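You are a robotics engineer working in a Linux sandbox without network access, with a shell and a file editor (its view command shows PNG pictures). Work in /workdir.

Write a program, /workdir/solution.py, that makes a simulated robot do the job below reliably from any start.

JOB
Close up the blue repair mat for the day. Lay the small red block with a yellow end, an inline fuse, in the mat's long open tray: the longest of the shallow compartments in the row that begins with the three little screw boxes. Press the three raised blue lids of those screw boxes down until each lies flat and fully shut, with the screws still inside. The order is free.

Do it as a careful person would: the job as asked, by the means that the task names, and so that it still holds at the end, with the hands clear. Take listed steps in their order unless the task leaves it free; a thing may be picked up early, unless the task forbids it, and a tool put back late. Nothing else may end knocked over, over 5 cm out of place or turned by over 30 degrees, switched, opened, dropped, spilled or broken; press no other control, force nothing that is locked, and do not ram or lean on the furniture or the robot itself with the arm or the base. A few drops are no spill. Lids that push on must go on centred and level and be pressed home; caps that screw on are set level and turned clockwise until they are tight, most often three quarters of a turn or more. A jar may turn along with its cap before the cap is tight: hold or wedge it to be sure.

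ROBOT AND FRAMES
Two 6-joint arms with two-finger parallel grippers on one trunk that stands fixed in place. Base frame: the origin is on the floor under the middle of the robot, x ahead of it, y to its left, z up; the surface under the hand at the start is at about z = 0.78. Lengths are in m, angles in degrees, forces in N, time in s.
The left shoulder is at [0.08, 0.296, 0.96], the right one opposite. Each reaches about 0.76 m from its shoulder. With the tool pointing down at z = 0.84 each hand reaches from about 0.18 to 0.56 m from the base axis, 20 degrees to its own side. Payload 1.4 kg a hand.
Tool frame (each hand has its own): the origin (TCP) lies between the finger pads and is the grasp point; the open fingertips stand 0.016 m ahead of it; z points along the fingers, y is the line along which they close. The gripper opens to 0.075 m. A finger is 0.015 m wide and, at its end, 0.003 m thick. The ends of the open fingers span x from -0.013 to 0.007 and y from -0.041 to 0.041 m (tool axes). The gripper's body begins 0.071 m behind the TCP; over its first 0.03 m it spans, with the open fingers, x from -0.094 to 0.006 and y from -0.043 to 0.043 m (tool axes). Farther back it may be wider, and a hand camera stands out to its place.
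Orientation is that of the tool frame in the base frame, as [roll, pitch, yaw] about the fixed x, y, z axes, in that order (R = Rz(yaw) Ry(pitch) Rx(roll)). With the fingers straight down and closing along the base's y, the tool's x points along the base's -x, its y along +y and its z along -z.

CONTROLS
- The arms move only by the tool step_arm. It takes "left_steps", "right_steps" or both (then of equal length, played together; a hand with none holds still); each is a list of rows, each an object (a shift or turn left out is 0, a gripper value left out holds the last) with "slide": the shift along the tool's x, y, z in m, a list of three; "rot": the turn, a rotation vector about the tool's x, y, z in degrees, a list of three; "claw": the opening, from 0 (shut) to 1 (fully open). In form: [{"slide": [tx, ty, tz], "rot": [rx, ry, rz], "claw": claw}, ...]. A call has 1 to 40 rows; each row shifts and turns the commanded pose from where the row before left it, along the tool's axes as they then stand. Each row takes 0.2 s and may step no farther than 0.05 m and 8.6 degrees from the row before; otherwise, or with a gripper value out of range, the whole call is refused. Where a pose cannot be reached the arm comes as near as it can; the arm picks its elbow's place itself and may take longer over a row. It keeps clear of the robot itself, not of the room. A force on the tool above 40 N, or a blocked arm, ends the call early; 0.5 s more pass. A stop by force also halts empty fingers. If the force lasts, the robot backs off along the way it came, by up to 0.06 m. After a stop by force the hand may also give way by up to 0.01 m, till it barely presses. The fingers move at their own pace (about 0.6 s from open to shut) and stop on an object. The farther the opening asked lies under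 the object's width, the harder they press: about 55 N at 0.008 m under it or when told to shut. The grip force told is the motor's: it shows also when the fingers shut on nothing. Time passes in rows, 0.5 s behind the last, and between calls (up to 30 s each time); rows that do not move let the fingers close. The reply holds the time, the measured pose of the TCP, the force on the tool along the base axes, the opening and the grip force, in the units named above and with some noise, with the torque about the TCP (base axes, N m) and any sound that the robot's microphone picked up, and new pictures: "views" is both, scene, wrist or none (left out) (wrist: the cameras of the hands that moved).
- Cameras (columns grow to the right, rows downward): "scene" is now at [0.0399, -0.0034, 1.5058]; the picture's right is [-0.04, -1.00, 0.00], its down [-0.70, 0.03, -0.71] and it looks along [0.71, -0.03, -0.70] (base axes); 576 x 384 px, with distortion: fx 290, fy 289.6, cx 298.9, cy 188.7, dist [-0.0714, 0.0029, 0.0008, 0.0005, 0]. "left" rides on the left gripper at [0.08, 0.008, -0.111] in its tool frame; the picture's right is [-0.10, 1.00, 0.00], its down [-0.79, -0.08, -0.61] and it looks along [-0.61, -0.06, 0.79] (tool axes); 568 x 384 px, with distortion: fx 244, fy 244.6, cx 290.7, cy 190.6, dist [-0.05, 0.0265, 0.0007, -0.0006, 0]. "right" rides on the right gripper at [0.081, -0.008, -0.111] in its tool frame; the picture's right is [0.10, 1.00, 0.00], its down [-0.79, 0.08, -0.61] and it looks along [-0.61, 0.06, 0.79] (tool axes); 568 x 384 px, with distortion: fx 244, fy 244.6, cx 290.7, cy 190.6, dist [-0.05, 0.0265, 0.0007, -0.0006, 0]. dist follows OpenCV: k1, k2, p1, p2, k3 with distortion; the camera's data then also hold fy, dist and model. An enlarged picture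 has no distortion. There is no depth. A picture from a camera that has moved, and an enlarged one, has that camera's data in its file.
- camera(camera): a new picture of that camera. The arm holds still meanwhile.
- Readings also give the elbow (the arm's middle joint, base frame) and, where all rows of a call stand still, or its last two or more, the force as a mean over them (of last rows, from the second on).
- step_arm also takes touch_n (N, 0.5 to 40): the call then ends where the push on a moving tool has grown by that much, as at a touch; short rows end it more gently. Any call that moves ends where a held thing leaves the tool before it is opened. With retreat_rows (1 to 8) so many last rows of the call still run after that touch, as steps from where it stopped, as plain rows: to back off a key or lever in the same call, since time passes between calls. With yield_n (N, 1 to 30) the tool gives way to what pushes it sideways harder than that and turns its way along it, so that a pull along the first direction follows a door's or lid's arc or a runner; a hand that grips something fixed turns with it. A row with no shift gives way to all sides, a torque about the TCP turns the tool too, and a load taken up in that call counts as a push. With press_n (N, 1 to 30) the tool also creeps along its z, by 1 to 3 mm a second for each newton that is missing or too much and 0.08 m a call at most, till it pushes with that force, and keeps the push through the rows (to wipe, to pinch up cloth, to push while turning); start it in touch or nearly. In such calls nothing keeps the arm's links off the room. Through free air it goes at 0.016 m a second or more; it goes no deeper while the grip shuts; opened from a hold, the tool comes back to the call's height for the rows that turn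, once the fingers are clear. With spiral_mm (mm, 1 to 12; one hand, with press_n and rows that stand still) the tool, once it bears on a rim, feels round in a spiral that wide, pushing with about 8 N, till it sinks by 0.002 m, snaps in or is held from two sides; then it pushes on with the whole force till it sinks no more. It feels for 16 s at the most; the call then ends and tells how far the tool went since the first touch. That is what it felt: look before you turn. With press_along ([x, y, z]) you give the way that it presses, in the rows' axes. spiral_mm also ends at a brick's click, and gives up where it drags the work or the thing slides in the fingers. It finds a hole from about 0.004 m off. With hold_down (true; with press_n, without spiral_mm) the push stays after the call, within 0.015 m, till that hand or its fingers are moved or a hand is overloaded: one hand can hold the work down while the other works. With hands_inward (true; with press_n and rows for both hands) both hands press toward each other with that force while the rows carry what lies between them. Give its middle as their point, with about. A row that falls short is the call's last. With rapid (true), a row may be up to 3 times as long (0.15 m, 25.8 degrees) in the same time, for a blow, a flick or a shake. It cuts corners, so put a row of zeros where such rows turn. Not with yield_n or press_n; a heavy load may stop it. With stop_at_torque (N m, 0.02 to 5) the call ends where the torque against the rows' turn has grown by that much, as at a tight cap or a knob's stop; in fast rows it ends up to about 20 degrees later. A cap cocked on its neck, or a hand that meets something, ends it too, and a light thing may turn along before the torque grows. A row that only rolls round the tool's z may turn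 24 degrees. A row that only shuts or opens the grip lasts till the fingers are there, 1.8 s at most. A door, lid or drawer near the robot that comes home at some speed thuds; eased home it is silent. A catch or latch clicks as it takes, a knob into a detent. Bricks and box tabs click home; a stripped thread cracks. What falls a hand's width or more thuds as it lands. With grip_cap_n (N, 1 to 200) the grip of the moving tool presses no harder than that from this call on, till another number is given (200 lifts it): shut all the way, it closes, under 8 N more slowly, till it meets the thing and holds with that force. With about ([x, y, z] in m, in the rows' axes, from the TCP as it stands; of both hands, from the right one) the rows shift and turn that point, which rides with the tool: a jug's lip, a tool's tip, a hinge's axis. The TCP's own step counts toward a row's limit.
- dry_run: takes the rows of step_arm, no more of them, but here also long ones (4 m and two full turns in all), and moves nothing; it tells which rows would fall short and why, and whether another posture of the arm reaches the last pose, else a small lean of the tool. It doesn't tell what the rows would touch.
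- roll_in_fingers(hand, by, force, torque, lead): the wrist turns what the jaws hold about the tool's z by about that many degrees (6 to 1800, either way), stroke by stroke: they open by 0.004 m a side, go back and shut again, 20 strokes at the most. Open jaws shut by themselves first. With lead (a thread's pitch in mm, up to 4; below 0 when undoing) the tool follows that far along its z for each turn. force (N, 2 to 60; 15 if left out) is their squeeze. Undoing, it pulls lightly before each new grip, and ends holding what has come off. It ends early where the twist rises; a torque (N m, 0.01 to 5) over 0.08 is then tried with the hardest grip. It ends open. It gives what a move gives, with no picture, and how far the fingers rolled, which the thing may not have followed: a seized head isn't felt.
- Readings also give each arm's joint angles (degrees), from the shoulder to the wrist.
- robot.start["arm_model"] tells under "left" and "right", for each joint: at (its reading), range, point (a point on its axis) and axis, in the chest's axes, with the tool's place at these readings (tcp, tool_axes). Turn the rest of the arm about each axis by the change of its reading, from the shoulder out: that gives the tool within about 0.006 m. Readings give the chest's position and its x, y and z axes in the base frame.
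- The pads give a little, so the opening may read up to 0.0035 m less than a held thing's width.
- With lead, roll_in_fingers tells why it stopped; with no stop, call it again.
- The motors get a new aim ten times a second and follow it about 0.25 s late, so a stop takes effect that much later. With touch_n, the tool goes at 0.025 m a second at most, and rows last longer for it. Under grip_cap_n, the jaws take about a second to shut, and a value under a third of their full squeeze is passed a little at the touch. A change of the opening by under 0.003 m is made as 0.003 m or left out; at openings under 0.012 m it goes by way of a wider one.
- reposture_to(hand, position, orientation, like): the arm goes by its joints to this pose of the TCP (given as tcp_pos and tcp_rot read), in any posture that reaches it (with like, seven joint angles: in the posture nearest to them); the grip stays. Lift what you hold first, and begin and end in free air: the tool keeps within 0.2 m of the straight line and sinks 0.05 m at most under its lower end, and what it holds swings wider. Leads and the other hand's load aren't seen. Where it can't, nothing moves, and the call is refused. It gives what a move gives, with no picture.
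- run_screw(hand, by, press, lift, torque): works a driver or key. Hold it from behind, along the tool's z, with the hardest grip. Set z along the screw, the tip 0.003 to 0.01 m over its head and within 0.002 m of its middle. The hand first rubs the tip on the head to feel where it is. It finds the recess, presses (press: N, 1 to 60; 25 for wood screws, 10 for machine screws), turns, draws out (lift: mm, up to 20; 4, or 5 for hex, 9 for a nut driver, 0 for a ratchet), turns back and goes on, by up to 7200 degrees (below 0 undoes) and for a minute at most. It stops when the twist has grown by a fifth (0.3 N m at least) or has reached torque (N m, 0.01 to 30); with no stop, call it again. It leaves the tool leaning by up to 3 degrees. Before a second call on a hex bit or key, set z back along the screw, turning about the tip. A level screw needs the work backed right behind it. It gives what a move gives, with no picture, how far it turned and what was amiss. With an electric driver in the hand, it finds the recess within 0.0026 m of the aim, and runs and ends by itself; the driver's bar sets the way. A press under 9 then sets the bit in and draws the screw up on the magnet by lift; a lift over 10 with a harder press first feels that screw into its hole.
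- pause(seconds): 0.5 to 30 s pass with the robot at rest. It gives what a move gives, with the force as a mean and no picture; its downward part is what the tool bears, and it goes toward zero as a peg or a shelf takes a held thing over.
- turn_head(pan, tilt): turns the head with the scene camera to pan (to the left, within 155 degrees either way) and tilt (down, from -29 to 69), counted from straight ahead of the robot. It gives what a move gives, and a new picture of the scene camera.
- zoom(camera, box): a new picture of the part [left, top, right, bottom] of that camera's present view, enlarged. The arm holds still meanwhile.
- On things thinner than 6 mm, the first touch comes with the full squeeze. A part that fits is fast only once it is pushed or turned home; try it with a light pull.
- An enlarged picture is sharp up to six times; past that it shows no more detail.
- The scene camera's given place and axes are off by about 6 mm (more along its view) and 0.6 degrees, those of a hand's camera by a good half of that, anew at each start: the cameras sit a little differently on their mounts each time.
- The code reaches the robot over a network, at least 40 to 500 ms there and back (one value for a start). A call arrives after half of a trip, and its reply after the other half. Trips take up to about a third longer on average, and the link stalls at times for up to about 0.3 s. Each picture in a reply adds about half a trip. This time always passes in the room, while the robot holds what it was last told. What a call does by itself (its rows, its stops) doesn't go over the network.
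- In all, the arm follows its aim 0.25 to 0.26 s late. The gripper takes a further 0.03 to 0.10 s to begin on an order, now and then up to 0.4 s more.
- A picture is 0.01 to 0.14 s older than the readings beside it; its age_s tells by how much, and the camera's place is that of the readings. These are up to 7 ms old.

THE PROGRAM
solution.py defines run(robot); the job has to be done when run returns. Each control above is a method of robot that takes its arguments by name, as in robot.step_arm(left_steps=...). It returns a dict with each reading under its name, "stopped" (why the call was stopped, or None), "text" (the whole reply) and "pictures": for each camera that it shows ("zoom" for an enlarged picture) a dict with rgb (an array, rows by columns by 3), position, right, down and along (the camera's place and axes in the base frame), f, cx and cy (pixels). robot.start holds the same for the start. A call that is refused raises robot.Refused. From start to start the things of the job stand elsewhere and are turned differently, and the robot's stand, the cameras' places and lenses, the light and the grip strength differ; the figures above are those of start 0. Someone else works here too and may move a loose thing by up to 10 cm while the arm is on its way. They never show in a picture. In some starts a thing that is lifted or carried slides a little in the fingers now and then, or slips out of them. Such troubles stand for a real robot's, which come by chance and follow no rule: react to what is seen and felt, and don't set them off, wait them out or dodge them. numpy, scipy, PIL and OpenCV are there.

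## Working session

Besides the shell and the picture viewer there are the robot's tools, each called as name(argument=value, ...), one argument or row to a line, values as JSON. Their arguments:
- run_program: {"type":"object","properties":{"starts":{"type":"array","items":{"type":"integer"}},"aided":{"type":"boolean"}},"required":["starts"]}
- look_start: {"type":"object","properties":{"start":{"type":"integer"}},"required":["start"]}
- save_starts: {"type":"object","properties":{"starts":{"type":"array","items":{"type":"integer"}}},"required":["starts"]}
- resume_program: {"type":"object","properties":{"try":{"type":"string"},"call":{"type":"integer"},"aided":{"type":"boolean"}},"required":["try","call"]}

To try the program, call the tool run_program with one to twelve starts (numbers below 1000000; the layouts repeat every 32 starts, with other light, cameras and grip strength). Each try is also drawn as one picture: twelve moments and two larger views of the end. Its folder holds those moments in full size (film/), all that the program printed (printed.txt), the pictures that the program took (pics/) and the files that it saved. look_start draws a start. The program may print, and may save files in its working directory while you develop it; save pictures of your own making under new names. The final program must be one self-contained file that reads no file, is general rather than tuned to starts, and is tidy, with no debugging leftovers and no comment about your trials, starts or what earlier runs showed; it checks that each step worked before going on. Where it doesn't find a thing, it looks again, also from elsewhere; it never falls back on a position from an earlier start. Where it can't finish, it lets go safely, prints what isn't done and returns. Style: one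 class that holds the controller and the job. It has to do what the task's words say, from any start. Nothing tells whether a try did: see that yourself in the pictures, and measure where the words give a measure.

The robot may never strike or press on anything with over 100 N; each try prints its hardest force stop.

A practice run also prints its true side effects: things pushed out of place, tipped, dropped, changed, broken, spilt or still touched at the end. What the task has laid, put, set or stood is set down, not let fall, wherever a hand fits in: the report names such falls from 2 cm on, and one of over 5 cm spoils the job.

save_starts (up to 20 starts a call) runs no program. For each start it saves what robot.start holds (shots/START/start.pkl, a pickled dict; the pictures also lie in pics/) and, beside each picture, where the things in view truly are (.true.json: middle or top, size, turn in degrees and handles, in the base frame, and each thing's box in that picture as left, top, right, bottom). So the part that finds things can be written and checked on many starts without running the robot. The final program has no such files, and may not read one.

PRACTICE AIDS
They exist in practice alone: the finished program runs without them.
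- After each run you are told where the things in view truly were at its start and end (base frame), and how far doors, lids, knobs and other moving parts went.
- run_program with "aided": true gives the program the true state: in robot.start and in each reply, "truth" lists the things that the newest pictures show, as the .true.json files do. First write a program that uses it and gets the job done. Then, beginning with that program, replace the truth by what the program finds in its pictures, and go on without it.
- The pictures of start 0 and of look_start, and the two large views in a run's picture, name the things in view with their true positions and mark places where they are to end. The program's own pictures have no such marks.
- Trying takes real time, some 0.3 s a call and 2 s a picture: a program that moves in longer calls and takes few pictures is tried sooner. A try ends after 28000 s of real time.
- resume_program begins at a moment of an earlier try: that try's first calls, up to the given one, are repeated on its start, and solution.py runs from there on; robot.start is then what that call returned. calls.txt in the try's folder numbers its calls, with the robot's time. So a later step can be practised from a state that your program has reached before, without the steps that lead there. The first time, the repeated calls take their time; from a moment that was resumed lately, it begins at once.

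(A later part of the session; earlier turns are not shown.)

```bash
cd /workdir && sed -n 420,900p main.py
```

```text
                                             jacobian.T @ (weight * offsets) - drift / spread ** 2)
                camera = nudge(change, about) @ camera
            offsets, strength = self.edge_offsets(picture, layers, camera, 0.002)
            matched = ((strength > 0.15) & (np.abs(offsets) < 0.001)).sum()
            upper = project(picture, camera, self.edge_points - 0.002 * self.edge_normals)
            visible = (sample(layers, upper[:, None])[:, 0, 0] > 0.7).sum()
            score = matched - 2 * ((difference(camera, prior, pivot) / spread) ** 2).sum()
            if matched >= max(60, 0.5 * visible) and score > best_score:
                best, best_score = camera, score
        return best

    def find_mat(self, pan, tilt):
        """Looks that way with the head. Sets the mat's frame and the head camera's, if the mat shows."""
        self.state = self.robot.turn_head(pan=pan, tilt=tilt)
        scene = self.state["pictures"]["scene"]
        given, top = camera_frame(scene), BENCH_Z + MAT_HEIGHT
        count, labels, stats, _ = cv2.connectedComponentsWithStats(cleaned(mat_layers(scene)[..., 0] > 0.6, 3))
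        if count < 2:
            return False
        points = on_plane(scene, given, np.argwhere(labels == 1 + stats[1:, 4].argmax())[:, ::-1], top)
        if np.isnan(points).any():
            return False
        middle, _, angle = cv2.minAreaRect((points[:, :2] * 1000).astype(np.float32))
        rough = level_frame([*np.divide(middle, 1000), top], (angle + 45) % 90 - 45)
        picture = self.enlarge("scene", scene, project(scene, given, apply(rough, CORNERS * [*MAT_HALF, 0])), 10)
        camera = self.fit_mat(picture, inverse(rough) @ given, np.zeros(3), *HEAD_SEARCH)
        if camera is None:
            return False
        seen = given @ inverse(camera)
        ray = seen[:3, 3] - given[:3, 3]
        self.mat = level_frame(given[:3, 3] + ray * (top - given[2, 3]) / ray[2], heading(seen))
        self.scene, self.scene_camera = scene, self.mat @ camera
        return True

    def scene_close_up(self, points):
        return self.enlarge("scene", self.scene, project(self.scene, self.scene_camera, points), 8)

    def mat_pose(self, point, yaw=0, pitch=0):
        return np.r_[apply(self.mat, point), heading(self.mat) + yaw, pitch, 0]

    def floor_under(self, point):
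        on_mat = (np.abs(apply(inverse(self.mat), point)[:2]) < MAT_HALF).all()
        return BENCH_Z + on_mat * (MAT_HEIGHT - FLOOR_DEPTH)

    # ---------------------------------------------------------------- where a hand truly is

    def calibrate_camera(self, hand):
        """Finds where the camera sits on the hand, from the open fingertips seen against the mat."""
        given = self.given_mount[hand]
        tips = np.array([(TIP_CORNER + [0, self.gap(hand) / 2, 0]) * [1, side, 1] for side in (-1, 1)])
        plain = self.robot.start["pictures"][hand]
        picture = self.enlarge(hand, plain, project(plain, given, tips), 40)
        fingers = np.argwhere(cleaned(mat_layers(picture)[..., 0] < 0.5, 5))[:, ::-1]
        seen = []
        for tip, beyond in zip(project(picture, given, tips), project(picture, given, tips + [0, 0, 0.01])):
            near = fingers[np.linalg.norm(fingers - tip, axis=1) < 85]
            if len(near) < 100:
                raise RuntimeError(f"the {hand} camera doesn't show the fingertips")
            along = near @ (beyond - tip) / np.linalg.norm(beyond - tip)
            seen.append(near[along > along.max() - 6].mean(0))
        fit = least_squares(lambda shift: (project(picture, frame(np.eye(3), shift) @ given, tips) - seen).ravel(),
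                            np.zeros(3), x_scale=0.001)
        if np.abs(fit.fun).max() > 5 or np.linalg.norm(fit.x) > 0.025:
            raise RuntimeError(f"the {hand} camera doesn't show the fingertips clearly")
        self.mount[hand] = frame(np.eye(3), fit.x) @ given

    def locate_hand(self, hand, far_off=False):
        """Corrects the hand's pose by the mat in its camera. Tells whether that worked."""
        picture = self.hand_picture(hand)
        for spread, reach, turns in (WIDE_SEARCH,) if far_off else (NEAR_SEARCH, WIDE_SEARCH):
            camera = self.fit_mat(picture, inverse(self.mat) @ self.hand_camera(hand, picture),
                                  apply(inverse(self.mount[hand]), TIP), spread, reach, turns)
            if camera is not None:
                tool = self.mat @ camera @ inverse(self.mount[hand])
                self.error[hand] = difference(tool, self.read_frame_of(hand, picture), TIP)
                return True
        return False

    def check_hand(self, hand):
        if not self.locate_hand(hand):
            raise RuntimeError("the mat isn't where it was")

    def bring_over_mat(self, hand):
        """Brings the open hand over the mat, where it calibrates its camera and finds its true pose."""
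        side = 0.10 if hand == "left" else -0.07
        trouble = RuntimeError(f"the {hand} camera doesn't find the mat")
        for ahead, aside in ((0.02, 0), (-0.03, 0), (0.0, -0.4 * side)):
            self.move(hand, self.mat_pose([ahead, side + aside, 0.09]), gap=FULL_GAP, pace=0.04)
            try:
                if hand not in self.mount:
                    self.calibrate_camera(hand)
                if self.locate_hand(hand, far_off=True):
                    return
            except RuntimeError as error:
                trouble = error
        raise trouble

    # ---------------------------------------------------------------- the lids

    def lid_readings(self):
        """For each lid: how far it stands out behind the mat (m), and how dark the darkest line on its box is."""
        picture = self.scene_close_up(apply(self.mat, [[0.09, 0.21, 0], [0.21, 0.065, 0]]))
        layers = mat_layers(picture)
        readings = []
        for middle in LID_Y:
            x, y = np.meshgrid(np.arange(0.094, 0.22, 0.0004), middle + np.arange(-0.015, 0.0151, 0.0005), indexing="ij")
            top = sample(layers, project(picture, self.scene_camera, apply(self.mat, np.dstack([x, y, 0 * x + 0.002]))))
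            behind = (x[:, 0] > HINGE_X + 0.003) & (np.nan_to_num(top[..., 0]).mean(1) > 0.5)
            box = top[x[:, 0] < HINGE_X - 0.004, :, 1]
            darkness = np.percentile((np.median(box, axis=0) - box).max(0), 85)
            readings.append((behind.sum() * 0.0004, darkness))
        return readings

    def open_lids(self):
        return [lid for lid, (behind, darkness) in enumerate(self.lid_readings())
                if lid not in self.pressed_home or behind > 0.002 or not darkness < 0.65]

    def lid_way(self, lid, pitch):
        """Down behind the raised lid, then forward and down round its hinge."""
        return np.array([self.mat_pose([HINGE_X + 0.004 - radius * np.cos(angle), LID_Y[lid],
                                        0.004 + radius * np.sin(angle)], pitch=pitch)
                         for radius, angle in zip((0.078, 0.046, 0.046, 0.046, 0.046), np.radians([92, 92, 70, 50, 35]))])

    def lid_stance(self, lids):
        """The hand that reaches the lids with the least lean, and that lean."""
        for pitch, hand in itertools.product(range(12, 42, 2), HANDS):
            if all(self.reach_margins(hand, self.lid_way(lid, pitch)).min() > 0.006 for lid in lids):
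                return hand, pitch
        raise RuntimeError("the lids are out of reach")

    def shut_lid(self, hand, lid, pitch):
        """Folds a lid down with the shut fingers, then presses near its free edge, ever harder, till it clicks."""
        way = self.lid_way(lid, pitch)
        spot = self.mat_pose([HINGE_X - 0.039, LID_Y[lid], 0.002], pitch=pitch)
        clicks = self.clicks
        self.move(hand, raised(spot, 0.075), gap=0)
        self.check_hand(hand)
        self.move(hand, way[0], pace=0.02)
        self.move(hand, way[1], pace=0.012)
        self.move(hand, *way[2:], pace=0.01)
        self.move(hand, raised(spot, 0.018), pace=0.006)
        self.check_hand(hand)
        self.move(hand, raised(spot, 0.008), pace=0.006)
        for _ in range(20):
            if self.clicks > clicks or self.load(hand) > MOST_FORCE:
                if np.linalg.norm(self.pose(hand)[:3] - spot[:3]) < 0.012:
                    self.pressed_home.add(lid)
                break
            self.move(hand, np.r_[spot[:2], self.pose(hand)[2] - 0.008, spot[3:]], pace=0.004)
        self.rise(hand, spot[2] + 0.075)

    def shut_lids(self, lids):
        hand, pitch = self.lid_stance(lids)
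        self.bring_over_mat(hand)
        for lid in lids:
            self.shut_lid(hand, lid, pitch)

    # ---------------------------------------------------------------- seeing the fuse

    @staticmethod
    def red_spots(picture, camera, height):
        """Places at that height where the picture shows a red patch of about the fuse's size."""
        count, _, stats, middles = cv2.connectedComponentsWithStats(fuse_masks(picture)[0].astype(np.uint8))
        if count < 2:
            return []
        places = on_plane(picture, camera, middles[1:], height)
        areas = stats[1:, 4] * (((places - camera[:3, 3]) @ camera[:3, 2]) / picture["f"]) ** 2
        return list(places[(areas > 1e-4) & (areas < 25e-4)])

    @staticmethod
    def fuse_extents(picture, camera, fuse):
        """How far the fuse reaches in the picture along each of BEARINGS: as a whole, and its red part."""
        parts = []
        for middle, half, radius in FUSE_PARTS:
            points = apply(fuse, middle + CORNERS * (np.array(half) - radius))
            pixels = project(picture, camera, points)
            depth = np.maximum((points - camera[:3, 3]) @ camera[:3, 2], 0.02)
            slant = np.hypot(1, (pixels - [picture["cx"], picture["cy"]]) @ BEARINGS.T / picture["f"])
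            parts.append((pixels @ BEARINGS.T + slant * (radius * picture["f"] / depth)[:, None]).max(0))
        return np.array([np.maximum(*parts), parts[0]])

    def fit_fuse(self, picture, camera, guesses, spread, tolerance=0.0007):
        """The fuse's frame from its outline in an enlarged picture, or None. spread is in the base's axes."""
        place = guesses[0][:3, 3]
        scale = picture["f"] / max((place - camera[:3, 3]) @ camera[:3, 2], 0.02)
        red, yellow, glare = fuse_masks(picture)
        red = cleaned(red, 3) | cleaned(glare, 5)
        warm = cleaned(red | yellow, 3)
        count, labels, stats, middles = cv2.connectedComponentsWithStats(red)
        distances = np.linalg.norm(middles - project(picture, camera, place[None]), axis=1)
        patches = [i for i in range(1, count) if stats[i, 4] > 6e-5 * scale ** 2 and distances[i] < 0.04 * scale]
        if not patches:
            return None
        body = labels == max(patches, key=lambda i: stats[i, 4])
        body = touching(labels, distance_from(body) < 0.009 * scale)   # a shadow may cut the red in two
        near = distance_from(body)
        whole = touching(cv2.connectedComponents(warm)[1], near < 0.003 * scale) & (near < 0.022 * scale)
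        seen = np.array([(np.argwhere(mask)[:, ::-1] @ BEARINGS.T).max(0) + 0.4 for mask in (whole, body)])

        best, best_cost = None, np.inf
        for guess in guesses:
            def placed(x, guess=guess):
                return nudge(x[:6] * spread, guess[:3, 3]) @ guess

            def misfit(x):
                offsets = (self.fuse_extents(picture, camera, placed(x)) + x[6] - seen).ravel() / (0.0005 * scale)
                return np.r_[0.5 * offsets / (1 + offsets ** 2) ** 0.25, x]

            fit = least_squares(misfit, np.zeros(7), max_nfev=40)
            error = np.abs(self.fuse_extents(picture, camera, placed(fit.x)) + fit.x[6] - seen).mean() / scale
            if error < tolerance and fit.cost < best_cost:
                best, best_cost = placed(fit.x), fit.cost
        return best

    def find_fuse(self):
        """The fuse's frame by the head camera, and points on the things round it; None if it doesn't show.

        It may lie flat or on its edge, and level or with one end on a rim.
        """
        tray = apply(self.mat, TRAY_MIDDLE)
        spots = self.red_spots(self.scene, self.scene_camera, BENCH_Z + FUSE_SIZE[2] / 2)
        for place in sorted(spots, key=lambda spot: np.linalg.norm(spot - tray))[:4]:
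            picture = self.scene_close_up(place[None])
            guesses = [level_frame([*place[:2], self.floor_under(place) + height / 2], yaw, roll)
                       for height, roll in ((FUSE_SIZE[2], 0), (FUSE_SIZE[1], 90)) for yaw in range(0, 360, 60)]
            for lift, tilt in ((0.001, 0.03), (0.003, 0.2)):
                fuse = self.fit_fuse(picture, self.scene_camera, guesses, np.array([0.05, 0.05, lift, tilt, tilt, 2]))
                if fuse is not None:
                    return fuse, self.clutter(picture, fuse)
        return None

    def clutter(self, picture, fuse):
        """Where things that stand out from the dark cloth behind the mat may be, at two likely heights."""
        light = cv2.medianBlur(picture["rgb"].max(2), 7)
        other = (mat_layers(picture)[..., 0] < 0.3) & (light > 1.8 * np.median(light) + 10)
        pixels = np.argwhere(cleaned(other, 3))[::5, ::-1]
        if len(pixels) == 0:
            return np.zeros((0, 2))
        points = np.vstack([on_plane(picture, self.scene_camera, pixels, BENCH_Z + height) for height in (0.01, 0.035)])
        keep = np.tile((np.abs(apply(inverse(fuse), points[:len(pixels)])[:, :2]) > FUSE_SIZE[:2] / 2 + 0.008).any(1), 2)
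        return points[keep & (apply(inverse(self.mat), points)[:, 0] > MAT_HALF[0]), :2]

    def fuse_close_up(self, hand, picture, place):
        pixels = project(picture, self.hand_camera(hand, picture), place + 0.034 * CORNERS * [1, 1, 0.4])
        return self.enlarge(hand, picture, pixels, 6)

    def follow_fuse(self, hand, fuse, known):
        """The fuse as the hand's camera sees it. If its place is known to this hand, a red patch there will do."""
        picture = self.hand_picture(hand)
        camera = self.hand_camera(hand, picture)
        spots = self.red_spots(picture, camera, fuse[2, 3])
        place = min(spots, key=lambda spot: np.linalg.norm(spot - fuse[:3, 3]), default=None)
        if place is None or np.linalg.norm(place - fuse[:3, 3]) > 0.05:
            raise RuntimeError("the hand's camera doesn't find the fuse")
        sight = fuse[:3, 3] - camera[:3, 3]
        seen = None
        if not known or -sight[2] > 0.4 * np.linalg.norm(sight):
            close = self.fuse_close_up(hand, picture, place)
            seen = self.fit_fuse(close, self.hand_camera(hand, close),
                                 [frame(fuse[:3, :3], place), fuse], np.array([0.03, 0.03, 0.008, 0.04, 0.04, 0.3]))
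        if seen is None and known and np.linalg.norm(place - fuse[:3, 3]) < 0.03:
            return fuse
        if seen is None:
            raise RuntimeError("the hand's camera doesn't make out the fuse")
        shift, turn = np.linalg.norm(seen[:2, 3] - fuse[:2, 3]), abs(wrap(heading(seen) - heading(fuse)))
        if shift > (0.012 if known else 0.025) or turn > 12:
            raise RuntimeError("the fuse has moved")
        return seen

    def fuse_in_hand(self, hand, expected):
        """The held fuse's frame in the tool frame, measured afresh where it shows well enough."""
        picture = self.hand_picture(hand)
        tool = self.corrected(hand, self.read_frame_of(hand, picture))
        close = self.fuse_close_up(hand, picture, apply(tool, expected[:3, 3]))
        fuse = self.fit_fuse(close, self.mount[hand], [expected], np.array([0.008, 0.002, 0.004, 0.08, 0.2, 0.08]), 0.0012)
        return expected if fuse is None else fuse

    def in_tray(self, fuse):
        corners = apply(inverse(self.mat) @ fuse, CORNERS * (FUSE_SIZE / 2 - 0.001))
        return (np.abs(corners - TRAY_MIDDLE)[:, :2] < TRAY_HALF).all()

    # ---------------------------------------------------------------- moving the fuse

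    def crowding(self, poses, gaps, clutter):
        """A cost for gripping poses whose fingers, body or camera come near the mat's edge or other things."""
        fingers = FINGER_HULL + gaps[:, None, None] * [0, 0.5, 0]
        hull = np.concatenate([fingers, fingers * [1, -1, 1], np.broadcast_to(BODY_HULL, (len(poses), 3, 3))], axis=1)
        points = np.einsum("nij,nkj->nki", tool_axes(poses), hull - TIP) + poses[:, None, :3]
        local = apply(inverse(self.mat), points)
        clearance = np.maximum((np.abs(local[..., :2]) - MAT_HALF).max(-1), local[..., 2] + 0.002)
        cost = (np.clip(1 - clearance.min(1) / 0.008, 0, 1.5) ** 2) * 6
        if len(clutter):
            distance = cKDTree(clutter).query(points[..., :2], distance_upper_bound=0.03)[0]
            clearance = np.maximum(distance, points[..., 2] - BENCH_Z - 0.04)
            cost += 10 * np.clip(1 - clearance.min(1) / 0.02, 0, 1) ** 2
        return cost

    @staticmethod
    def grip_options(fuse):
        """Ways to take the fuse, across its width or by its ends, and how awkward each is in itself.

        Fingers that stand askew turn the fuse square as they shut. short moves the grip toward the near end.
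        """
        pitches, rooms = range(-20, 47, 2), (0.026, 0.014)
        turn, skew, pitch, roll, short, room = np.array([
            *itertools.product((0, 180), range(-32, 33, 8), pitches, range(-12, 13, 4), (0, 0.011), rooms),
            *itertools.product((90, 270), [0], pitches, [0], [0], rooms)]).T
        by_ends = turn % 180 != 0
        size = np.where(by_ends, FUSE_SIZE[0], FUSE_SIZE[1] if abs(fuse[2, 2]) > 0.7 else FUSE_SIZE[2])
        slant = np.radians(np.abs(skew))
        return {"turn": turn, "skew": skew, "pitch": pitch, "roll": roll, "by_ends": by_ends, "size": size,
                "along": np.where(by_ends, 0, -0.004 - short * np.cos(np.radians(turn))),
                "gap": np.minimum(size / np.cos(slant) + 0.03 * np.tan(slant) + room, FULL_GAP),
                "cost": (pitch / np.where(pitch > 0, 24, 12)) ** 2 + np.clip(pitch - 34, 0, None) / 4 + (roll / 7) ** 2
                + (skew / 15) ** 2 + 60 * short + 2.0 * by_ends + 0.7 * (room < 0.02)}

    @staticmethod
    def grip_pose(fuse, grip):
        """The fingertips at the foot of the fuse, for one grip or for all options at once."""
        yaw = wrap(heading(fuse) + grip["turn"] + grip["skew"])
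        lean = np.sin(np.radians(grip["pitch"]))
        foot = fuse[2, 3] - FUSE_SIZE[2 if abs(fuse[2, 2]) > 0.7 else 1] / 2
        return np.stack([fuse[0, 3] + fuse[0, 0] * grip["along"] + 0.005 * lean * np.cos(np.radians(yaw)),
                         fuse[1, 3] + fuse[1, 0] * grip["along"] + 0.005 * lean * np.sin(np.radians(yaw)),
                         foot + 0.001 + 0.005 * np.abs(lean), yaw, grip["pitch"], grip["roll"]], axis=-1)

    def plan_grip(self, fuse, clutter, hands=HANDS):
        """The best hand and grip to take the fuse and lay it down with the same lean, so that it stays level."""
        options = self.grip_options(fuse)
        grips = self.grip_pose(fuse, options)
        cost = options["cost"] + self.crowding(grips, options["gap"], clutter)
        best, best_cost = None, np.inf
        for hand, side in itertools.product(hands, (90, -90)):
            lays = grips * [0, 0, 0, 0, 1, 0]
            lays[:, :3] = apply(self.mat, TRAY_MIDDLE)
            lays[:, 3] = np.where(options["by_ends"], 0, side) + heading(self.mat)
            margin = np.min([self.reach_margins(hand, poses) for poses in (
                grips, raised(grips, CARRY), raised((grips + lays) / 2, CARRY), raised(lays, CARRY), lays)], axis=(0, 1))
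            total = cost + 7 * np.clip(1 - margin / 0.022, 0, None) ** 2 + np.abs(grips - lays)[:, 3] / 400
            total[margin < -0.004] = np.inf
            i = total.argmin()
            if total[i] < best_cost:
                best_cost = total[i]
                best = {name: values[i] for name, values in options.items()} | {"hand": hand, "lay_yaw": lays[i, 3]}
        if best is None:
            raise RuntimeError("the fuse is out of reach")
        return best

    def approach_fuse(self, fuse, plan):
        """Brings the open fingers just over the fuse, following it by the hand's camera."""
        hand = plan["hand"]
        hover = raised(self.grip_pose(fuse, plan), HOVER)
        beside = np.clip(apply(inverse(self.mat), hover[:3])[1], -0.1, 0.1)
        self.move(hand, np.r_[apply(self.mat, [0.10, beside, 0.07]), hover[3:]], gap=plan["gap"])
        self.locate_hand(hand)
        self.move(hand, hover, pace=0.02)
        fuse = self.follow_fuse(hand, fuse, known=False)
        for height in (0.036, 0.022, 0.022, 0.022):
            self.move(hand, raised(self.grip_pose(fuse, plan), height), pace=0.008)
            fuse = self.follow_fuse(hand, fuse, known=True)
            if height < 0.03 and np.linalg.norm(self.pose(hand)[:2] - self.grip_pose(fuse, plan)[:2]) < 0.004:
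                break
        return fuse

    def holds_fuse(self, hand, plan):
        return plan["size"] - 0.008 < self.gap(hand) < plan["size"] + 0.006

    def pick_fuse(self, fuse, plan):
        """Grips and lifts the fuse. Gives its frame in the tool frame."""
        hand = plan["hand"]
        grip = self.grip_pose(fuse, plan)
        self.touch_down(hand, grip)
        if self.pose(hand)[2] > fuse[2, 3] + 0.003:
            raise RuntimeError("a finger met something beside the fuse")
        self.set_gap(hand, 0)
        self.holding = hand
        if not self.holds_fuse(hand, plan):
            raise RuntimeError("the fingers missed the fuse")
        pose = self.pose(hand)
        pose[3], pose[5] = heading(fuse) + plan["turn"], 0
        held = inverse(tool_frame(pose)) @ fuse
        held[1, 3] = 0
        self.rise(hand, grip[2] + CARRY)
        if not self.holds_fuse(hand, plan):
            raise RuntimeError("the fuse slipped out")
        return held

    def lay_pose(self, held, plan):
        """The pose that has the held fuse along the middle of the tray, with the lowest point on its floor."""
        pose = np.r_[0, 0, 0, plan["lay_yaw"], plan["pitch"], 0]
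        pose[3] += (heading(self.mat) - heading(tool_frame(pose) @ held)) % 180 - 90
        fuse = tool_frame(pose) @ held
        lowest = min(apply(fuse, CORNERS * (FUSE_SIZE / 2 - 0.001))[:, 2].min() - 0.001,
                     -0.006 * abs(np.sin(np.radians(pose[4]))))
        pose[:3] = apply(self.mat, TRAY_MIDDLE) - [*fuse[:2, 3], lowest]
        return pose

    def lay_fuse(self, held, plan):
        hand = plan["hand"]
        self.move(hand, raised(self.lay_pose(held, plan), CARRY - 0.003), pace=0.02)
        for height in (0.020, 0.012, 0.012, 0.012):
            if not self.holds_fuse(hand, plan):
                raise RuntimeError("the fuse slipped out")
            self.check_hand(hand)
            held = self.fuse_in_hand(hand, held)
            goal = self.lay_pose(held, plan)
            if height < 0.02 and np.linalg.norm(self.pose(hand)[:2] - goal[:2]) < 0.003:
                break
            self.move(hand, raised(goal, height), pace=0.008)
        goal[2] = self.floor_under(goal[:3]) - 0.002
        self.touch_down(hand, goal)
        self.let_go(hand)

    def let_go(self, hand):
        """Opens the fingers just enough and draws them straight up."""
        self.set_gap(hand, self.gap(hand) + 0.013)
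        self.holding = None
        self.rise(hand, self.pose(hand)[2] + 0.03)

    def put_fuse_away(self, fuse, clutter):
        hand = self.plan_grip(fuse, clutter)["hand"]
        self.bring_over_mat(hand)
        plan = self.plan_grip(fuse, clutter, [hand])
        fuse = self.approach_fuse(fuse, plan)
        self.lay_fuse(self.pick_fuse(fuse, plan), plan)

    # ---------------------------------------------------------------- the job

    def survey(self):
        """The lids that are open and the fuse with its surroundings, from the first view that shows all."""
        lids = None
        for pan, tilt in HEAD_VIEWS:
            if self.find_mat(pan, tilt):
                lids = self.open_lids() if lids is None else lids
                found = self.find_fuse()
                if found:
                    return (lids, *found)
        if lids is None:
            raise RuntimeError("the mat isn't in sight")
        return lids, None, None

    def clear_hands(self):
        """Sets down what is held and parks both hands."""
        hand = self.holding
        if hand:
            if self.gap(hand) > 0.005:
                pose = self.pose(hand)
                self.touch_down(hand, raised(pose, self.floor_under(pose[:3]) - pose[2]))
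            self.let_go(hand)
        for hand in HANDS:
            self.park(hand)

    def run(self):
        undone = ["nothing could be checked"]
        lid_rounds = fuse_rounds = 0
        for _ in range(20):
            try:
                self.clear_hands()
                lids, fuse, clutter = self.survey()
                stowed = fuse is not None and self.in_tray(fuse)
                undone = [f"lid {lid + 1} isn't shut" for lid in lids] + ["the fuse isn't in the tray"] * (not stowed)
                if lids and lid_rounds < 4:
                    lid_rounds += 1
                    self.shut_lids(lids)
                elif not stowed and fuse_rounds < 7:
                    fuse_rounds += 1
                    if fuse is None:
                        raise RuntimeError("the fuse isn't in sight")
                    self.put_fuse_away(fuse, clutter)
                else:
                    break
            except (RuntimeError, self.robot.Refused) as trouble:
                print("Looking again:", trouble)
        print("Not done: " + "; ".join(undone) if undone else "Done: the lids are shut and the fuse lies in the tray.")


def run(robot):
    RepairMatJob(robot).run()
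```

```bash
cd /workdir && cat dev.py mk.sh show.py replay.py; ls runs/010_start58 runs/010_start58/pics | head -80; cat runs/010_start58/dbg.txt
```

```text
# ======== development wrapper ========
import pickle, traceback, inspect, time
np.set_printoptions(precision=1, suppress=True, linewidth=220)
import copy
LOG=[]; TRUTH={}; JOB=[]
class Spy:
    def __init__(s, robot):
        s.r=robot; s.start=robot.start; s.Refused=robot.Refused; s.note(robot.start,'start',{})
    def note(s,x,name,kw):
        fr=[f.function for f in inspect.stack()[2:7]]
        x2=dict(x); x2['call']=name; x2['tag']='/'.join(f for f in fr[::-1] if f not in('run','call','<module>','wrapped')); x2['kw']={k:v for k,v in kw.items() if 'steps' not in k}
        x2['snap']={} if not JOB else {k:copy.deepcopy(getattr(JOB[0],k,None)) for k in('mat','mount','error','scene_camera')}
        LOG.append(x2); TRUTH.update({t['name']:t for t in x.get('truth',[]) or []})
    def __getattr__(s,name):
        def call(**kw):
            x=getattr(s.r,name)(**kw); s.note(x,name,kw); return x
        return call
DBG=open('dbg.txt','w')
def P(*a): print(f'[{len(LOG)-1}]',*a,file=DBG,flush=True)
def fz(T): return None if T is None else np.r_[T[:3,3]*1000,Rotation.from_matrix(T[:3,:3]).as_euler('ZYX',degrees=True)]
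def pz(p): return np.r_[p[:3]*1000,p[3:]]
def tf():
    t=TRUTH.get('inline fuse'); return t and (t['centre'],t['yaw'],t['tilt'])
def hook(name,after):
    f=getattr(RepairMatJob,name)
    def wrapped(self,*a,**k):
        r=f(self,*a,**k); after(self,r,*a,**k); return r
    setattr(RepairMatJob,name,wrapped)
def a_move(s,r,hand,*way,**k):
    st=s.state; P('   move',hand[0],'t',st['time'],'at',pz(s.pose(hand)),'err',(s.pose(hand)-way[-1])[:3]*1000,'F',st[hand+'_force'],'gap',s.gap(hand),'elb',st[hand+'_joint angles'][3],[l[:90]+l[-40:]*(len(l)>90) for l in st['text'].split('\n') if 'heard' in l or 'short' in l] or '',[TRUTH.get(n+' screw box lid',{}).get('now') for n in('first','second','third')] if TRUTH and s.gap(hand)<0.003 else '')
hook('move',a_move)
hook('locate_hand',lambda s,r,h,**k:P('locate',h,r,np.r_[s.error[h][:3]*1000,np.degrees(s.error[h][3:])]))
hook('calibrate_camera',lambda s,r,h:P('calib',h,(s.mount[h]-s.given_mount[h])[:3,3]*1000))
hook('find_mat',lambda s,r,*a:P('mat',r,fz(s.mat),TRUTH.get('silicone repair mat',{}).get('centre')))
hook('lid_readings',lambda s,r:P('lids',[(round(float(a)*1000,1),round(float(b),2)) for a,b in r],s.pressed_home))
hook('find_fuse',lambda s,r:P('fuse scene',r and fz(r[0]),r and len(r[1]),'in mat',r and fz(inverse(s.mat)@r[0])[:2],tf()))
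hook('follow_fuse',lambda s,r,h,f,**k:P('fuse hand',fz(r),'SAME' if r is f else '',tf()))
hook('fuse_in_hand',lambda s,r,h,e:P('held',fz(r),'SAME' if r is e else np.r_[difference(r,e,np.zeros(3))[:3]*1000,np.degrees(difference(r,e,np.zeros(3))[3:])],tf()))
hook('plan_grip',lambda s,r,*a,**k:P('plan',{k:(v if isinstance(v,(str,np.ndarray)) else round(float(v),3)) for k,v in r.items()}))
hook('touch_down',lambda s,r,*a:P('touch_down',round(r*1000,1)))
hook('set_gap',lambda s,r,h,g:P('gap',g,s.gap(h),s.state[h+'_finger_force'],tf()))
hook('lid_stance',lambda s,r,*a:P('stance',r))
def run(robot):
    try: JOB.append(RepairMatJob(Spy(robot))); (EXP(JOB[0]) if 'EXP' in globals() else JOB[0].run())
    except Exception: traceback.print_exc(); print(traceback.format_exc())
    pickle.dump(LOG,open('log.pkl','wb'))
cat main.py dev.py > solution.py; python3 -c "import ast;ast.parse(open('solution.py').read())"
import pickle,sys,cv2,glob,numpy as np
def grid(ims,out,cols=4,scale=0.8):
    ims=[cv2.resize(i,(576,384)) if i.shape[:2]!=(384,576) else i for i in ims]
    while len(ims)%cols: ims.append(ims[0]*0)
    cv2.imwrite(out,cv2.resize(np.vstack([np.hstack(ims[i:i+cols]) for i in range(0,len(ims),cols)]),None,fx=scale,fy=scale,interpolation=cv2.INTER_AREA))
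def lab(pic,t):
    im=pic['rgb'][:,:,::-1].copy(); cv2.putText(im,t,(4,18),0,0.7,(0,255,255),2); return im
def load(run): return pickle.load(open((glob.glob(f'runs/{run}/log.pkl')+glob.glob(f'runs/{run}*/log.pkl'))[0],'rb'))
if __name__=='__main__':
    # show.py RUN i,j,k [cols scale]
    log=load(sys.argv[1]); idx=[int(v) for v in sys.argv[2].split(',')]
    grid([lab(p,f"{i} {k}") for i in idx for k,p in log[i]['pictures'].items()],'v/a.png',int(sys.argv[3]) if len(sys.argv)>3 else 4,float(sys.argv[4]) if len(sys.argv)>4 else 0.6)
"""Replays a log through the current main.py as long as calls are served in order (no checks)."""
import importlib,sys,numpy as np
from show import *
import main
from main import *
np.set_printoptions(precision=1, suppress=True, linewidth=220)
class Fake:
    Refused=ValueError
    def __init__(s,log): s.log=log; s.start=log[0]; s.i=0
    def __getattr__(s,name):
        def call(**kw):
            s.i+=1; return s.log[s.i]
        return call
def job_at(log,i):
    j=RepairMatJob(Fake(log)); 
    if 'snap' in log[i]:
        for k,v in log[i]['snap'].items(): setattr(j,k,v)
    j.state=[l for l in log[:i+1] if 'left_tcp_pos' in l][-1]
    return j
def ez(e): return np.r_[e[:3]*1000,np.degrees(e[3:])]
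def fz(T): return None if T is None else np.r_[T[:3,3]*1000,Rotation.from_matrix(T[:3,:3]).as_euler('ZYX',degrees=True)]
runs/010_start58:
calls.txt
dbg.txt
film
film.png
log.pkl
pics
printed.txt
solution.py

runs/010_start58/pics:
000_left.json
000_left.png
000_right.json
000_right.png
000_scene.json
000_scene.png
003_scene.json
003_scene.png
004_zoom.json
004_zoom.png
005_zoom.json
005_zoom.png
006_zoom.json
006_zoom.png
008_zoom.json
008_zoom.png
011_left.json
011_left.png
014_left.json
014_left.png
022_left.json
022_left.png
035_left.json
035_left.png
042_left.json
042_left.png
056_left.json
056_left.png
063_left.json
063_left.png
078_scene.json
078_scene.png
079_zoom.json
079_zoom.png
080_zoom.json
080_zoom.png
081_zoom.json
081_zoom.png
085_left.json
085_left.png
089_left.json
089_left.png
092_left.json
092_left.png
093_zoom.json
093_zoom.png
097_left.json
097_left.png
098_zoom.json
098_zoom.png
101_left.json
101_left.png
118_left.json
118_left.png
120_left.json
120_left.png
121_zoom.json
121_zoom.png
125_left.json
125_left.png
127_left.json
127_left.png
128_zoom.json
128_zoom.png
131_left.json
131_left.png
134_left.json
134_left.png
135_zoom.json
[1]    move l t 1.6 at [298.6 380.2 965.5   0.2  -0.6   0.4] err [-1.4  0.2 -4.5] F [1.4, -0.4, -0.7] gap 0.075 elb 99.0  
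[2]    move r t 4.7 at [ 278.3 -462.6  969.1   -0.2   -0.    -0.7] err [-1.7 -2.6 -0.9] F [-4.5, 2.7, -2.5] gap 0.075 elb 95.3  
[4] mat True [387.2  12.7 789.    0.5   0.    0. ] [0.385, 0.0, 0.784]
[5] lids [(16.8, 1.0), (16.8, 0.98), (17.2, 0.98)] set()
[6] fuse scene [661.2   2.4 786.5 116.1  -0.3   0.1] 3064 in mat [273.9 -12.7] ([0.658, -0.012, 0.786], 116.0, 0)
[6] stance ('left', 18)
[7]    move l t 9.7 at [406.1 110.6 889.   -0.    0.8  -0.8] err [-0.2 -2.2 10. ] F [-7.9, 5.7, -1.4] gap 0.075 elb 72.8  
[8] calib left [-1.5  0.5 -0.4]
[10] locate left True [-0.6 16.   1.9  1.4  0.2  0.3]
[11]    move l t 13.4 at [492.3 192.1 858.2   0.6  16.9   0.4] err [-3.3  0.5 -7.8] F [2.4, -0.5, 0.3] gap 0.0 elb 82.5  [70.0, 70.0, 70.0]
[13] locate left True [-4.  14.4  0.5  1.   0.6  0.1]
[14]    move l t 16.6 at [542.9 190.9 879.4   0.6  18.9  -0.1] err [ 1.5 -1.1  8.4] F [-10.1, 2.1, -2.0] gap 0.0 elb 61.5  [70.0, 70.0, 70.0]
[15]    move l t 18.1 at [543.7 193.  844.    0.7  18.6  -0.1] err [3.5 1.  5.1] F [4.9, -2.3, 1.8] gap 0.0 elb 66.9  [70.0, 70.0, 70.0]
[16]    move l t 20.2 at [496.  195.2 806.8   0.2  16.3   0.3] err [ -5.    3.6 -12.5] F [5.9, -0.5, -0.6] gap 0.0 elb 85.9  [14.8, 70.0, 70.0]
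[17]    move l t 21.1 at [495.9 192.  808.8   0.6  17.7   0.2] err [ 0.2  0.4 -0.2] F [3.7, -1.2, -0.6] gap 0.0 elb 88.0  [14.8, 70.0, 70.0]
[19] locate left True [-3.  16.8  0.2  1.1  1.3  0.3]
[20]    move l t 24.1 at [496.3 191.6 800.5   0.5  18.3  -0. ] err [0.6 0.  1.5] F [3.8, -0.6, -0.9] gap 0.0 elb 90.6  [5.4, 70.0, 70.0]
[21]    move l t 25.3 at [499.4 190.  800.2   0.5  19.   -0.3] err [ 3.7 -1.7  7.7] F [1.5, 0.1, 1.6] gap 0.0 elb 90.7  [5.4, 70.0, 70.0]
[22]    move l t 26.6 at [497.4 190.6 797.    0.5  18.9  -0.2] err [ 1.7 -1.   4.8] F [-2.3, 1.9, 2.3] gap 0.0 elb 91.4  [3.9, 69.9, 69.9]
[23]    move l t 27.9 at [497.4 190.8 796.    0.5  18.6  -0.1] err [ 1.7 -0.8  7. ] F [-4.3, 1.7, 4.7] gap 0.0 elb 91.1  [3.3, 69.9, 69.9]
[24]    move l t 29.1 at [497.4 190.6 794.8   0.5  18.4  -0.1] err [ 1.8 -1.   6.8] F [-2.2, 0.5, 8.3] gap 0.0 elb 90.9  [2.6, 69.9, 69.9]
[25]    move l t 30.4 at [497.6 190.7 792.7   0.5  18.4  -0. ] err [ 2.  -0.9  5.9] F [-0.6, 0.1, 11.2] gap 0.0 elb 91.0 ['heard: click'] [-0.0, 69.9, 69.9]
[26]    move l t 32.0 at [488.1 193.7 830.1   0.3  15.2   1. ] err [ -9.6   2.9 -35.9] F [0.6, 0.5, -2.2] gap 0.0 elb 85.4  [-0.0, 69.9, 69.9]
[27]    move l t 33.3 at [497.3 192.2 864.5   0.6  18.   -0. ] err [-0.3  1.5 -1.5] F [2.6, -1.3, -1.0] gap 0.0 elb 82.6  [-0.0, 69.9, 69.9]
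[28]    move l t 34.4 at [499.6 149.1 879.5   0.7  19.7  -1.1] err [ 3.6 -2.6 13.5] F [1.7, 0.0, -0.1] gap 0.0 elb 77.5  [-0.0, 69.9, 69.9]
[30] locate left True [-0.4 16.2 -0.7  1.4  2.1  0.3]
[31]    move l t 37.7 at [539.6 152.6 871.    0.7  17.8   0.3] err [-2.2  0.5  0. ] F [-12.3, 5.2, -2.0] gap 0.0 elb 61.1  [-0.0, 69.9, 69.9]
[32]    move l t 39.0 at [541.7 151.6 843.7   0.8  17.9   0.2] err [ 1.1 -0.4  4.7] F [-2.1, -0.7, 2.2] gap 0.0 elb 65.0  [-0.0, 69.9, 69.9]
[33]    move l t 40.8 at [498.5 155.2 804.6  -0.1  16.5   0.6] err [ -2.8   3.5 -14.8] F [-0.2, 0.4, -0.5] gap 0.0 elb 84.4  [-0.0, 11.4, 69.8]
[34]    move l t 41.9 at [496.6 152.1 809.9   0.5  18.1  -0.3] err [0.5 0.5 0.9] F [7.3, -2.3, -1.8] gap 0.0 elb 87.3  [-0.0, 11.4, 69.8]
[36] locate left True [-2.2 17.7 -1.4  1.2  2.2  0.3]
[37]    move l t 44.9 at [498.6 149.4 808.6   0.4  19.3  -0.4] err [ 2.6 -2.2  9.6] F [0.5, 0.5, 0.8] gap 0.0 elb 87.5  [-0.0, 11.4, 69.8]
[38]    move l t 46.1 at [496.3 151.2 800.3   0.6  18.2   0.1] err [ 0.3 -0.4 -0.3] F [-3.5, 1.3, -0.4] gap 0.0 elb 87.1  [-0.0, 8.1, 69.8]
[39]    move l t 47.4 at [497.6 151.2 795.9   0.7  18.3   0. ] err [ 1.6 -0.4  3.6] F [-0.8, -0.3, 2.9] gap 0.0 elb 87.3  [-0.0, 4.0, 69.8]
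[40]    move l t 48.7 at [497.6 150.7 795.4   0.7  18.3  -0.1] err [ 1.6 -0.9  7.5] F [0.6, 0.2, 4.9] gap 0.0 elb 87.4  [-0.0, 3.6, 69.8]
[41]    move l t 49.9 at [498.1 151.7 794.    0.5  18.5  -0.2] err [2.  0.1 6.6] F [-2.8, 1.1, 9.4] gap 0.0 elb 87.9  [-0.0, 2.9, 69.8]
[42]    move l t 51.2 at [497.8 150.8 791.7   0.3  18.7  -0.2] err [ 1.8 -0.8  5.7] F [-1.4, 0.7, 10.1] gap 0.0 elb 88.3 ['heard: click'] [-0.0, -0.0, 69.8]
[43]    move l t 52.9 at [490.1 154.6 830.3   0.1  15.7   0.9] err [ -7.7   3.9 -35.7] F [-6.1, 2.7, -3.1] gap 0.0 elb 82.2  [-0.0, -0.0, 69.7]
[44]    move l t 54.2 at [498.6 150.1 866.8   0.3  18.6  -0.3] err [ 0.8 -0.6  0.8] F [-1.4, 1.1, -0.5] gap 0.0 elb 79.3  [-0.0, -0.0, 69.7]
[45]    move l t 55.2 at [496.1 110.5 876.9   0.5  19.3  -0.9] err [-0.3 -0.1 10.9] F [-9.9, 6.2, -1.8] gap 0.0 elb 73.5  [-0.0, -0.0, 69.7]
[47] locate left True [ 0.6 17.6 -1.4  1.3  2.5  0.2]
[48]    move l t 58.4 at [543.1 108.8 872.2   0.8  18.2   0. ] err [ 1.  -2.2  1.3] F [-11.6, 5.5, -1.8] gap 0.0 elb 51.6  [-0.0, -0.0, 69.7]
[49]    move l t 59.7 at [541.8 110.1 840.9   0.2  17.9   0.3] err [ 0.8 -0.9  1.9] F [-2.8, 0.4, 0.8] gap 0.0 elb 57.9  [-0.0, -0.0, 69.7]
[50]    move l t 61.6 at [500.5 116.  807.4   0.1  16.6   0.6] err [ -1.2   5.3 -12. ] F [6.1, -2.0, -1.3] gap 0.0 elb 78.1  [-0.0, -0.0, 17.4]
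[51]    move l t 62.6 at [495.9 110.4 809.2   0.5  17.6  -0.2] err [-0.5 -0.2  0.2] F [4.8, -2.2, -1.1] gap 0.0 elb 80.8  [-0.0, -0.0, 17.4]
[53] locate left True [-1.4 18.6 -2.   1.4  2.2  0.3]
[54]    move l t 65.6 at [497.5 109.6 807.6   0.8  18.7  -0.6] err [ 1.1 -1.   8.6] F [0.2, 0.6, 1.5] gap 0.0 elb 81.1  [-0.0, -0.0, 17.4]
[55]    move l t 66.9 at [498.3 108.7 803.9   0.8  18.9  -0.6] err [ 1.9 -1.9  4.3] F [0.1, 0.2, 1.1] gap 0.0 elb 81.4  [-0.0, -0.0, 14.0]
[56]    move l t 68.1 at [495.8 111.  796.    0.6  18.    0.2] err [-0.6  0.4  0.1] F [-4.4, 2.0, 2.4] gap 0.0 elb 81.2  [-0.0, -0.0, 4.0]
[57]    move l t 69.4 at [496.2 111.8 794.9   0.7  18.    0.2] err [-0.2  1.2  6.9] F [-9.2, 4.6, 4.6] gap 0.0 elb 81.2  [-0.0, -0.0, 3.5]
[58]    move l t 70.6 at [496.2 111.4 794.2   0.2  18.    0.2] err [-0.2  0.8  7.3] F [-3.3, 0.7, 8.5] gap 0.0 elb 81.3  [-0.0, -0.0, 3.1]
[59]    move l t 71.9 at [495.8 110.7 793.6   0.1  18.    0.2] err [-0.6  0.   7.4] F [-3.8, 1.3, 10.8] gap 0.0 elb 81.3  [-0.0, -0.0, 2.7]
[60]    move l t 73.2 at [497.1 110.5 790.8   0.3  18.1   0.2] err [ 0.7 -0.1  5.2] F [-7.4, 3.4, 13.3] gap 0.0 elb 81.3 ['heard: click'] [-0.0, -0.0, -0.0]
[61]    move l t 75.0 at [494.2 113.2 823.5   0.4  16.4   0.6] err [ -2.9   2.7 -42.5] F [-5.4, 2.3, -2.0] gap 0.0 elb 76.4  [-0.0, -0.0, -0.0]
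[62]    move l t 76.3 at [498.4 110.  866.    0.5  18.1  -0.1] err [ 1.3 -0.5  0. ] F [2.4, -1.0, -0.6] gap 0.0 elb 71.6  [-0.0, -0.0, -0.0]
[63]    move l t 77.1 at [498.3 110.3 878.2   0.5  18.   -0.1] err [-0.1  0.3 -1.8] F [0.0, 0.6, -2.2] gap 0.0 elb 69.4  [-0.0, -0.0, -0.0]
[64]    move l t 79.8 at [301.3 376.8 973.1   0.1   1.2   0. ] err [ 1.3 -3.2  3.1] F [-1.2, 0.3, -2.1] gap 0.0 elb 100.0  [-0.0, -0.0, -0.0]
[66] mat True [387.3  12.6 789.    0.5   0.    0. ] [0.385, 0.0, 0.784]
[67] lids [(0.0, 0.18), (0.0, 0.18), (0.0, 0.18)] {0, 1, 2}
[68] fuse scene [661.2   2.3 786.5 116.   -0.3  -0. ] 2888 in mat [273.7 -12.7] ([0.658, -0.012, 0.786], 116.0, 0)
[68] plan {'turn': 180.0, 'skew': 8.0, 'pitch': 46.0, 'roll': 12.0, 'by_ends': 0.0, 'size': 0.02, 'along': 0.007, 'gap': 0.05, 'cost': 10.557, 'hand': 'left', 'lay_yaw': -89.497}
[69]    move l t 85.1 at [403.  111.4 884.2   0.2   0.2  -0.9] err [-3.4 -1.3  5.2] F [-8.9, 4.0, -2.5] gap 0.0745 elb 74.4  
[71] locate left True [ 1.  16.3  1.8  1.4  0.9  0.4]
[71] plan {'turn': 180.0, 'skew': 8.0, 'pitch': 46.0, 'roll': 12.0, 'by_ends': 0.0, 'size': 0.02, 'along': 0.007, 'gap': 0.05, 'cost': 10.557, 'hand': 'left', 'lay_yaw': -89.497}
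[72]    move l t 91.6 at [487.7   2.3 859.5 -56.1  45.6  12.1] err [ 0.3 -1.7  0.5] F [0.6, -1.6, 1.7] gap 0.0504 elb 105.3  
[74] locate left True [ 1.5 18.6 -6.3  1.9  2.1  0.3]
[75]    move l t 96.0 at [660.6   6.4 848.  -55.9  46.3  12.5] err [0.5 0.8 3.3] F [-14.3, 6.4, 0.0] gap 0.0504 elb 46.2  
[78] fuse hand [660.6   3.4 788.9 116.3  -1.8  -0. ]  ([0.658, -0.012, 0.786], 116.0, 0)
[79]    move l t 99.7 at [658.7   7.8 824.4 -55.8  46.   12.1] err [-0.8  1.1  1.4] F [-7.8, 2.3, 2.9] gap 0.0504 elb 49.9  
[82] fuse hand [660.9   3.3 788.9 116.3  -2.   -0.1]  ([0.658, -0.012, 0.786], 116.0, 0)
[83]    move l t 102.9 at [659.7   6.9 810.  -55.8  46.1  12.2] err [-0.1  0.2  1. ] F [1.3, -1.4, 2.0] gap 0.0504 elb 50.2  
[85] fuse hand [660.9   3.3 788.9 116.3  -2.   -0.1] SAME ([0.658, -0.012, 0.786], 116.0, 0)
[86]    move l t 106.0 at [660.    7.1 804.3 -55.8  46.1  12.1] err [0.2 0.4 0.6] F [-3.7, 1.2, 2.1] gap 0.0504 elb 50.4  
[87]    move l t 107.3 at [661.3   5.5 800.7 -56.1  46.5  12.3] err [ 1.5 -1.1  2.4] F [-1.4, 0.0, 1.5] gap 0.0504 elb 50.6  
[88]    move l t 108.7 at [662.    4.3 799.1 -56.1  46.6  12.5] err [ 2.2 -2.3  4.4] F [6.7, -3.8, 1.9] gap 0.0504 elb 50.3  
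[89]    move l t 110.0 at [662.9   5.1 797.4 -56.1  46.9  12.4] err [ 3.1 -1.6  4.3] F [-0.3, -1.2, 2.9] gap 0.0504 elb 50.7  
[90]    move l t 111.3 at [662.4   4.3 797.3 -56.2  46.8  12.5] err [ 2.6 -2.4  5.9] F [7.3, -2.4, 1.7] gap 0.0504 elb 50.6  
[91]    move l t 112.6 at [658.7   7.5 789.1 -55.4  46.   11.5] err [-1.2  0.9 -2.2] F [-6.5, 2.9, 2.0] gap 0.0504 elb 51.5  
[92]    move l t 113.7 at [658.7   7.1 788.8 -55.4  45.9  11.5] err [-1.1  0.4  3.9] F [-2.2, 1.6, 4.4] gap 0.0504 elb 51.3  
[92] touch_down 1.9
[93] gap 0 0.0192 60.1 ([0.66, -0.014, 0.788], 135.0, 8)
[94]    move l t 116.6 at [653.1   9.9 790.  -54.   43.7  10. ] err [ -4.8   4.2 -28.9] F [-2.9, 1.2, -2.2] gap 0.0192 elb 49.6  
[95]    move l t 117.7 at [652.5   9.3 806.4 -54.2  43.6  10. ] err [ -5.5   3.6 -12.5] F [11.2, -5.5, -2.9] gap 0.0192 elb 48.2  
[96]    move l t 118.5 at [658.8   6.6 822.9 -55.6  46.2  11.9] err [0.9 0.8 3.9] F [1.3, -1.6, 0.0] gap 0.0192 elb 49.6  
[97]    move l t 121.0 at [500.7 -71.2 813.6 -88.9  45.6   0. ] err [ 0.5  2.7 -3.9] F [-0.2, -0.1, -2.6] gap 0.0192 elb 65.9  
[99] locate left True [ 3.2 21.2 -8.1  1.7  1.   0.5]
[102] held [  -4.3    0.2   13.5   -1.2   50.8 -177.5] [-0.5  0.2 -3.7  1.7  2.9 -3.2] ([0.5, -0.089, 0.813], 92.0, 2)
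[103]    move l t 126.1 at [505.7 -79.4 828.1 -92.4  47.3   2.8] err [ 5.7 -3.2 20.8] F [-6.4, 4.2, 1.1] gap 0.0191 elb 61.5  
[105] locate left True [ 3.1 20.4 -8.1  1.2  0.3  1.2]
[108] held [  -2.1   -1.5    7.9   13.4   47.  -167.2] [ 2.2 -1.7 -5.5  7.1 -3.   6.8] ([0.504, -0.1, 0.829], 90.0, 2)
[109]    move l t 131.8 at [498.7 -80.3 793.7 -79.9  45.9  -1.5] err [-3.6  1.1 -5.6] F [6.5, -3.2, -1.3] gap 0.019 elb 68.4  
[111] locate left True [ 3.3 21.3 -7.5  1.5  0.5  0.5]
[114] held [  -1.3   -1.6    7.2   13.6   49.6 -166.5] [ 0.8 -0.  -0.8 -0.2  2.6 -0.3] ([0.497, -0.099, 0.794], 98.0, 3)
[115]    move l t 137.0 at [501.4 -81.  793.8 -80.2  45.3  -0.7] err [-1.2  1.5 -5.5] F [-1.7, 2.0, -0.6] gap 0.019 elb 68.5  
[117] locate left True [ 2.9 22.  -7.8  1.6  0.7  0.4]
[120] held [  -1.6   -1.6    7.6   13.    49.2 -167. ] [-0.4  0.   0.4 -0.2 -0.5 -0.2] ([0.501, -0.101, 0.794], 99.0, 3)
[121]    move l t 142.3 at [505.  -83.6 794.4 -81.3  46.3   0.7] err [ 2.6 -1.5  6.7] F [2.1, -1.2, 0.2] gap 0.019 elb 69.0  
[122]    move l t 143.6 at [503.9 -83.4 790.1 -81.4  46.5   0.9] err [ 1.4 -1.4  1.7] F [6.0, -3.4, 0.9] gap 0.019 elb 70.3  
[123]    move l t 144.8 at [503.7 -83.2 789.2 -81.6  46.4   0.9] err [ 1.3 -1.2  5.1] F [-2.8, 1.1, 2.8] gap 0.019 elb 70.1  
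[124]    move l t 146.2 at [503.3 -83.7 789.1 -81.7  46.4   0.8] err [ 0.8 -1.7  5.9] F [0.5, 0.5, 2.5] gap 0.019 elb 70.1  
[125]    move l t 147.5 at [503.4 -83.4 788.3 -81.4  46.5   0.3] err [ 1.  -1.4  5.2] F [-5.2, 3.9, 5.0] gap 0.019 elb 69.7  
[126]    move l t 148.7 at [503.5 -83.7 788.1 -81.2  46.4  -0.1] err [ 1.1 -1.7  5.8] F [-4.1, 3.4, 4.9] gap 0.019 elb 69.0  
[127]    move l t 150.0 at [504.6 -85.  787.2 -81.4  47.    0.2] err [ 2.2 -3.   5.1] F [-3.6, 3.1, 5.0] gap 0.019 elb 69.5  
[128]    move l t 151.2 at [505.  -85.1 786.8 -81.5  47.4   0.3] err [ 2.6 -3.1  5.6] F [2.4, 0.6, 6.4] gap 0.019 elb 69.9  
[129]    move l t 152.5 at [504.7 -85.2 786.7 -81.6  47.3   0.4] err [ 2.3 -3.1  5.9] F [1.0, 1.9, 7.7] gap 0.019 elb 70.0  
[130]    move l t 153.7 at [504.6 -85.2 786.5 -81.6  47.    0.7] err [ 2.2 -3.2  5.8] F [-2.0, 3.4, 6.9] gap 0.019 elb 69.9  
[131]    move l t 155.0 at [504.5 -85.3 786.2 -81.7  47.    0.9] err [ 2.1 -3.3  5.7] F [-0.3, 2.7, 9.1] gap 0.019 elb 70.0  
[131] touch_down 5.2
[132] gap 0.032 0.032 0.0 ([0.505, -0.106, 0.789], 99.0, 0)
[133]    move l t 157.7 at [501.2 -81.5 786.8 -80.7  43.9   0.6] err [ -5.2   4.6 -28.8] F [-1.6, 0.3, 2.0] gap 0.032 elb 68.4  
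[134]    move l t 158.8 at [498.2 -76.4 787.9 -79.5  42.7  -1.1] err [ -8.2   9.7 -27.6] F [0.6, -1.0, -0.1] gap 0.032 elb 67.5  
[135]    move l t 160.0 at [500.3 -79.6 807.9 -80.7  44.6   0. ] err [-6.1  6.5 -7.6] F [7.8, -5.8, -2.4] gap 0.032 elb 68.0  
[136]    move l t 161.7 at [500.9 -79.4 876.9 -81.   44.8   0.3] err [ 0.5  0.3 -3.1] F [-1.1, 0.0, -2.3] gap 0.032 elb 60.3  
[137]    move l t 166.3 at [299.4 380.  972.8  -0.1   1.   -1. ] err [-0.6  0.   2.8] F [-5.4, -1.7, -2.8] gap 0.032 elb 98.5  
[139] mat True [387.4  12.6 789.    0.5   0.    0. ] [0.385, 0.0, 0.784]
[140] lids [(0.0, 0.19), (0.0, 0.19), (0.0, 0.2)] {0, 1, 2}
[141] fuse scene [506.9 -92.8 789.4 103.6  -0.6   0.1] 0 in mat [ 118.6 -106.5] ([0.503, -0.106, 0.789], 103.0, 0)
```

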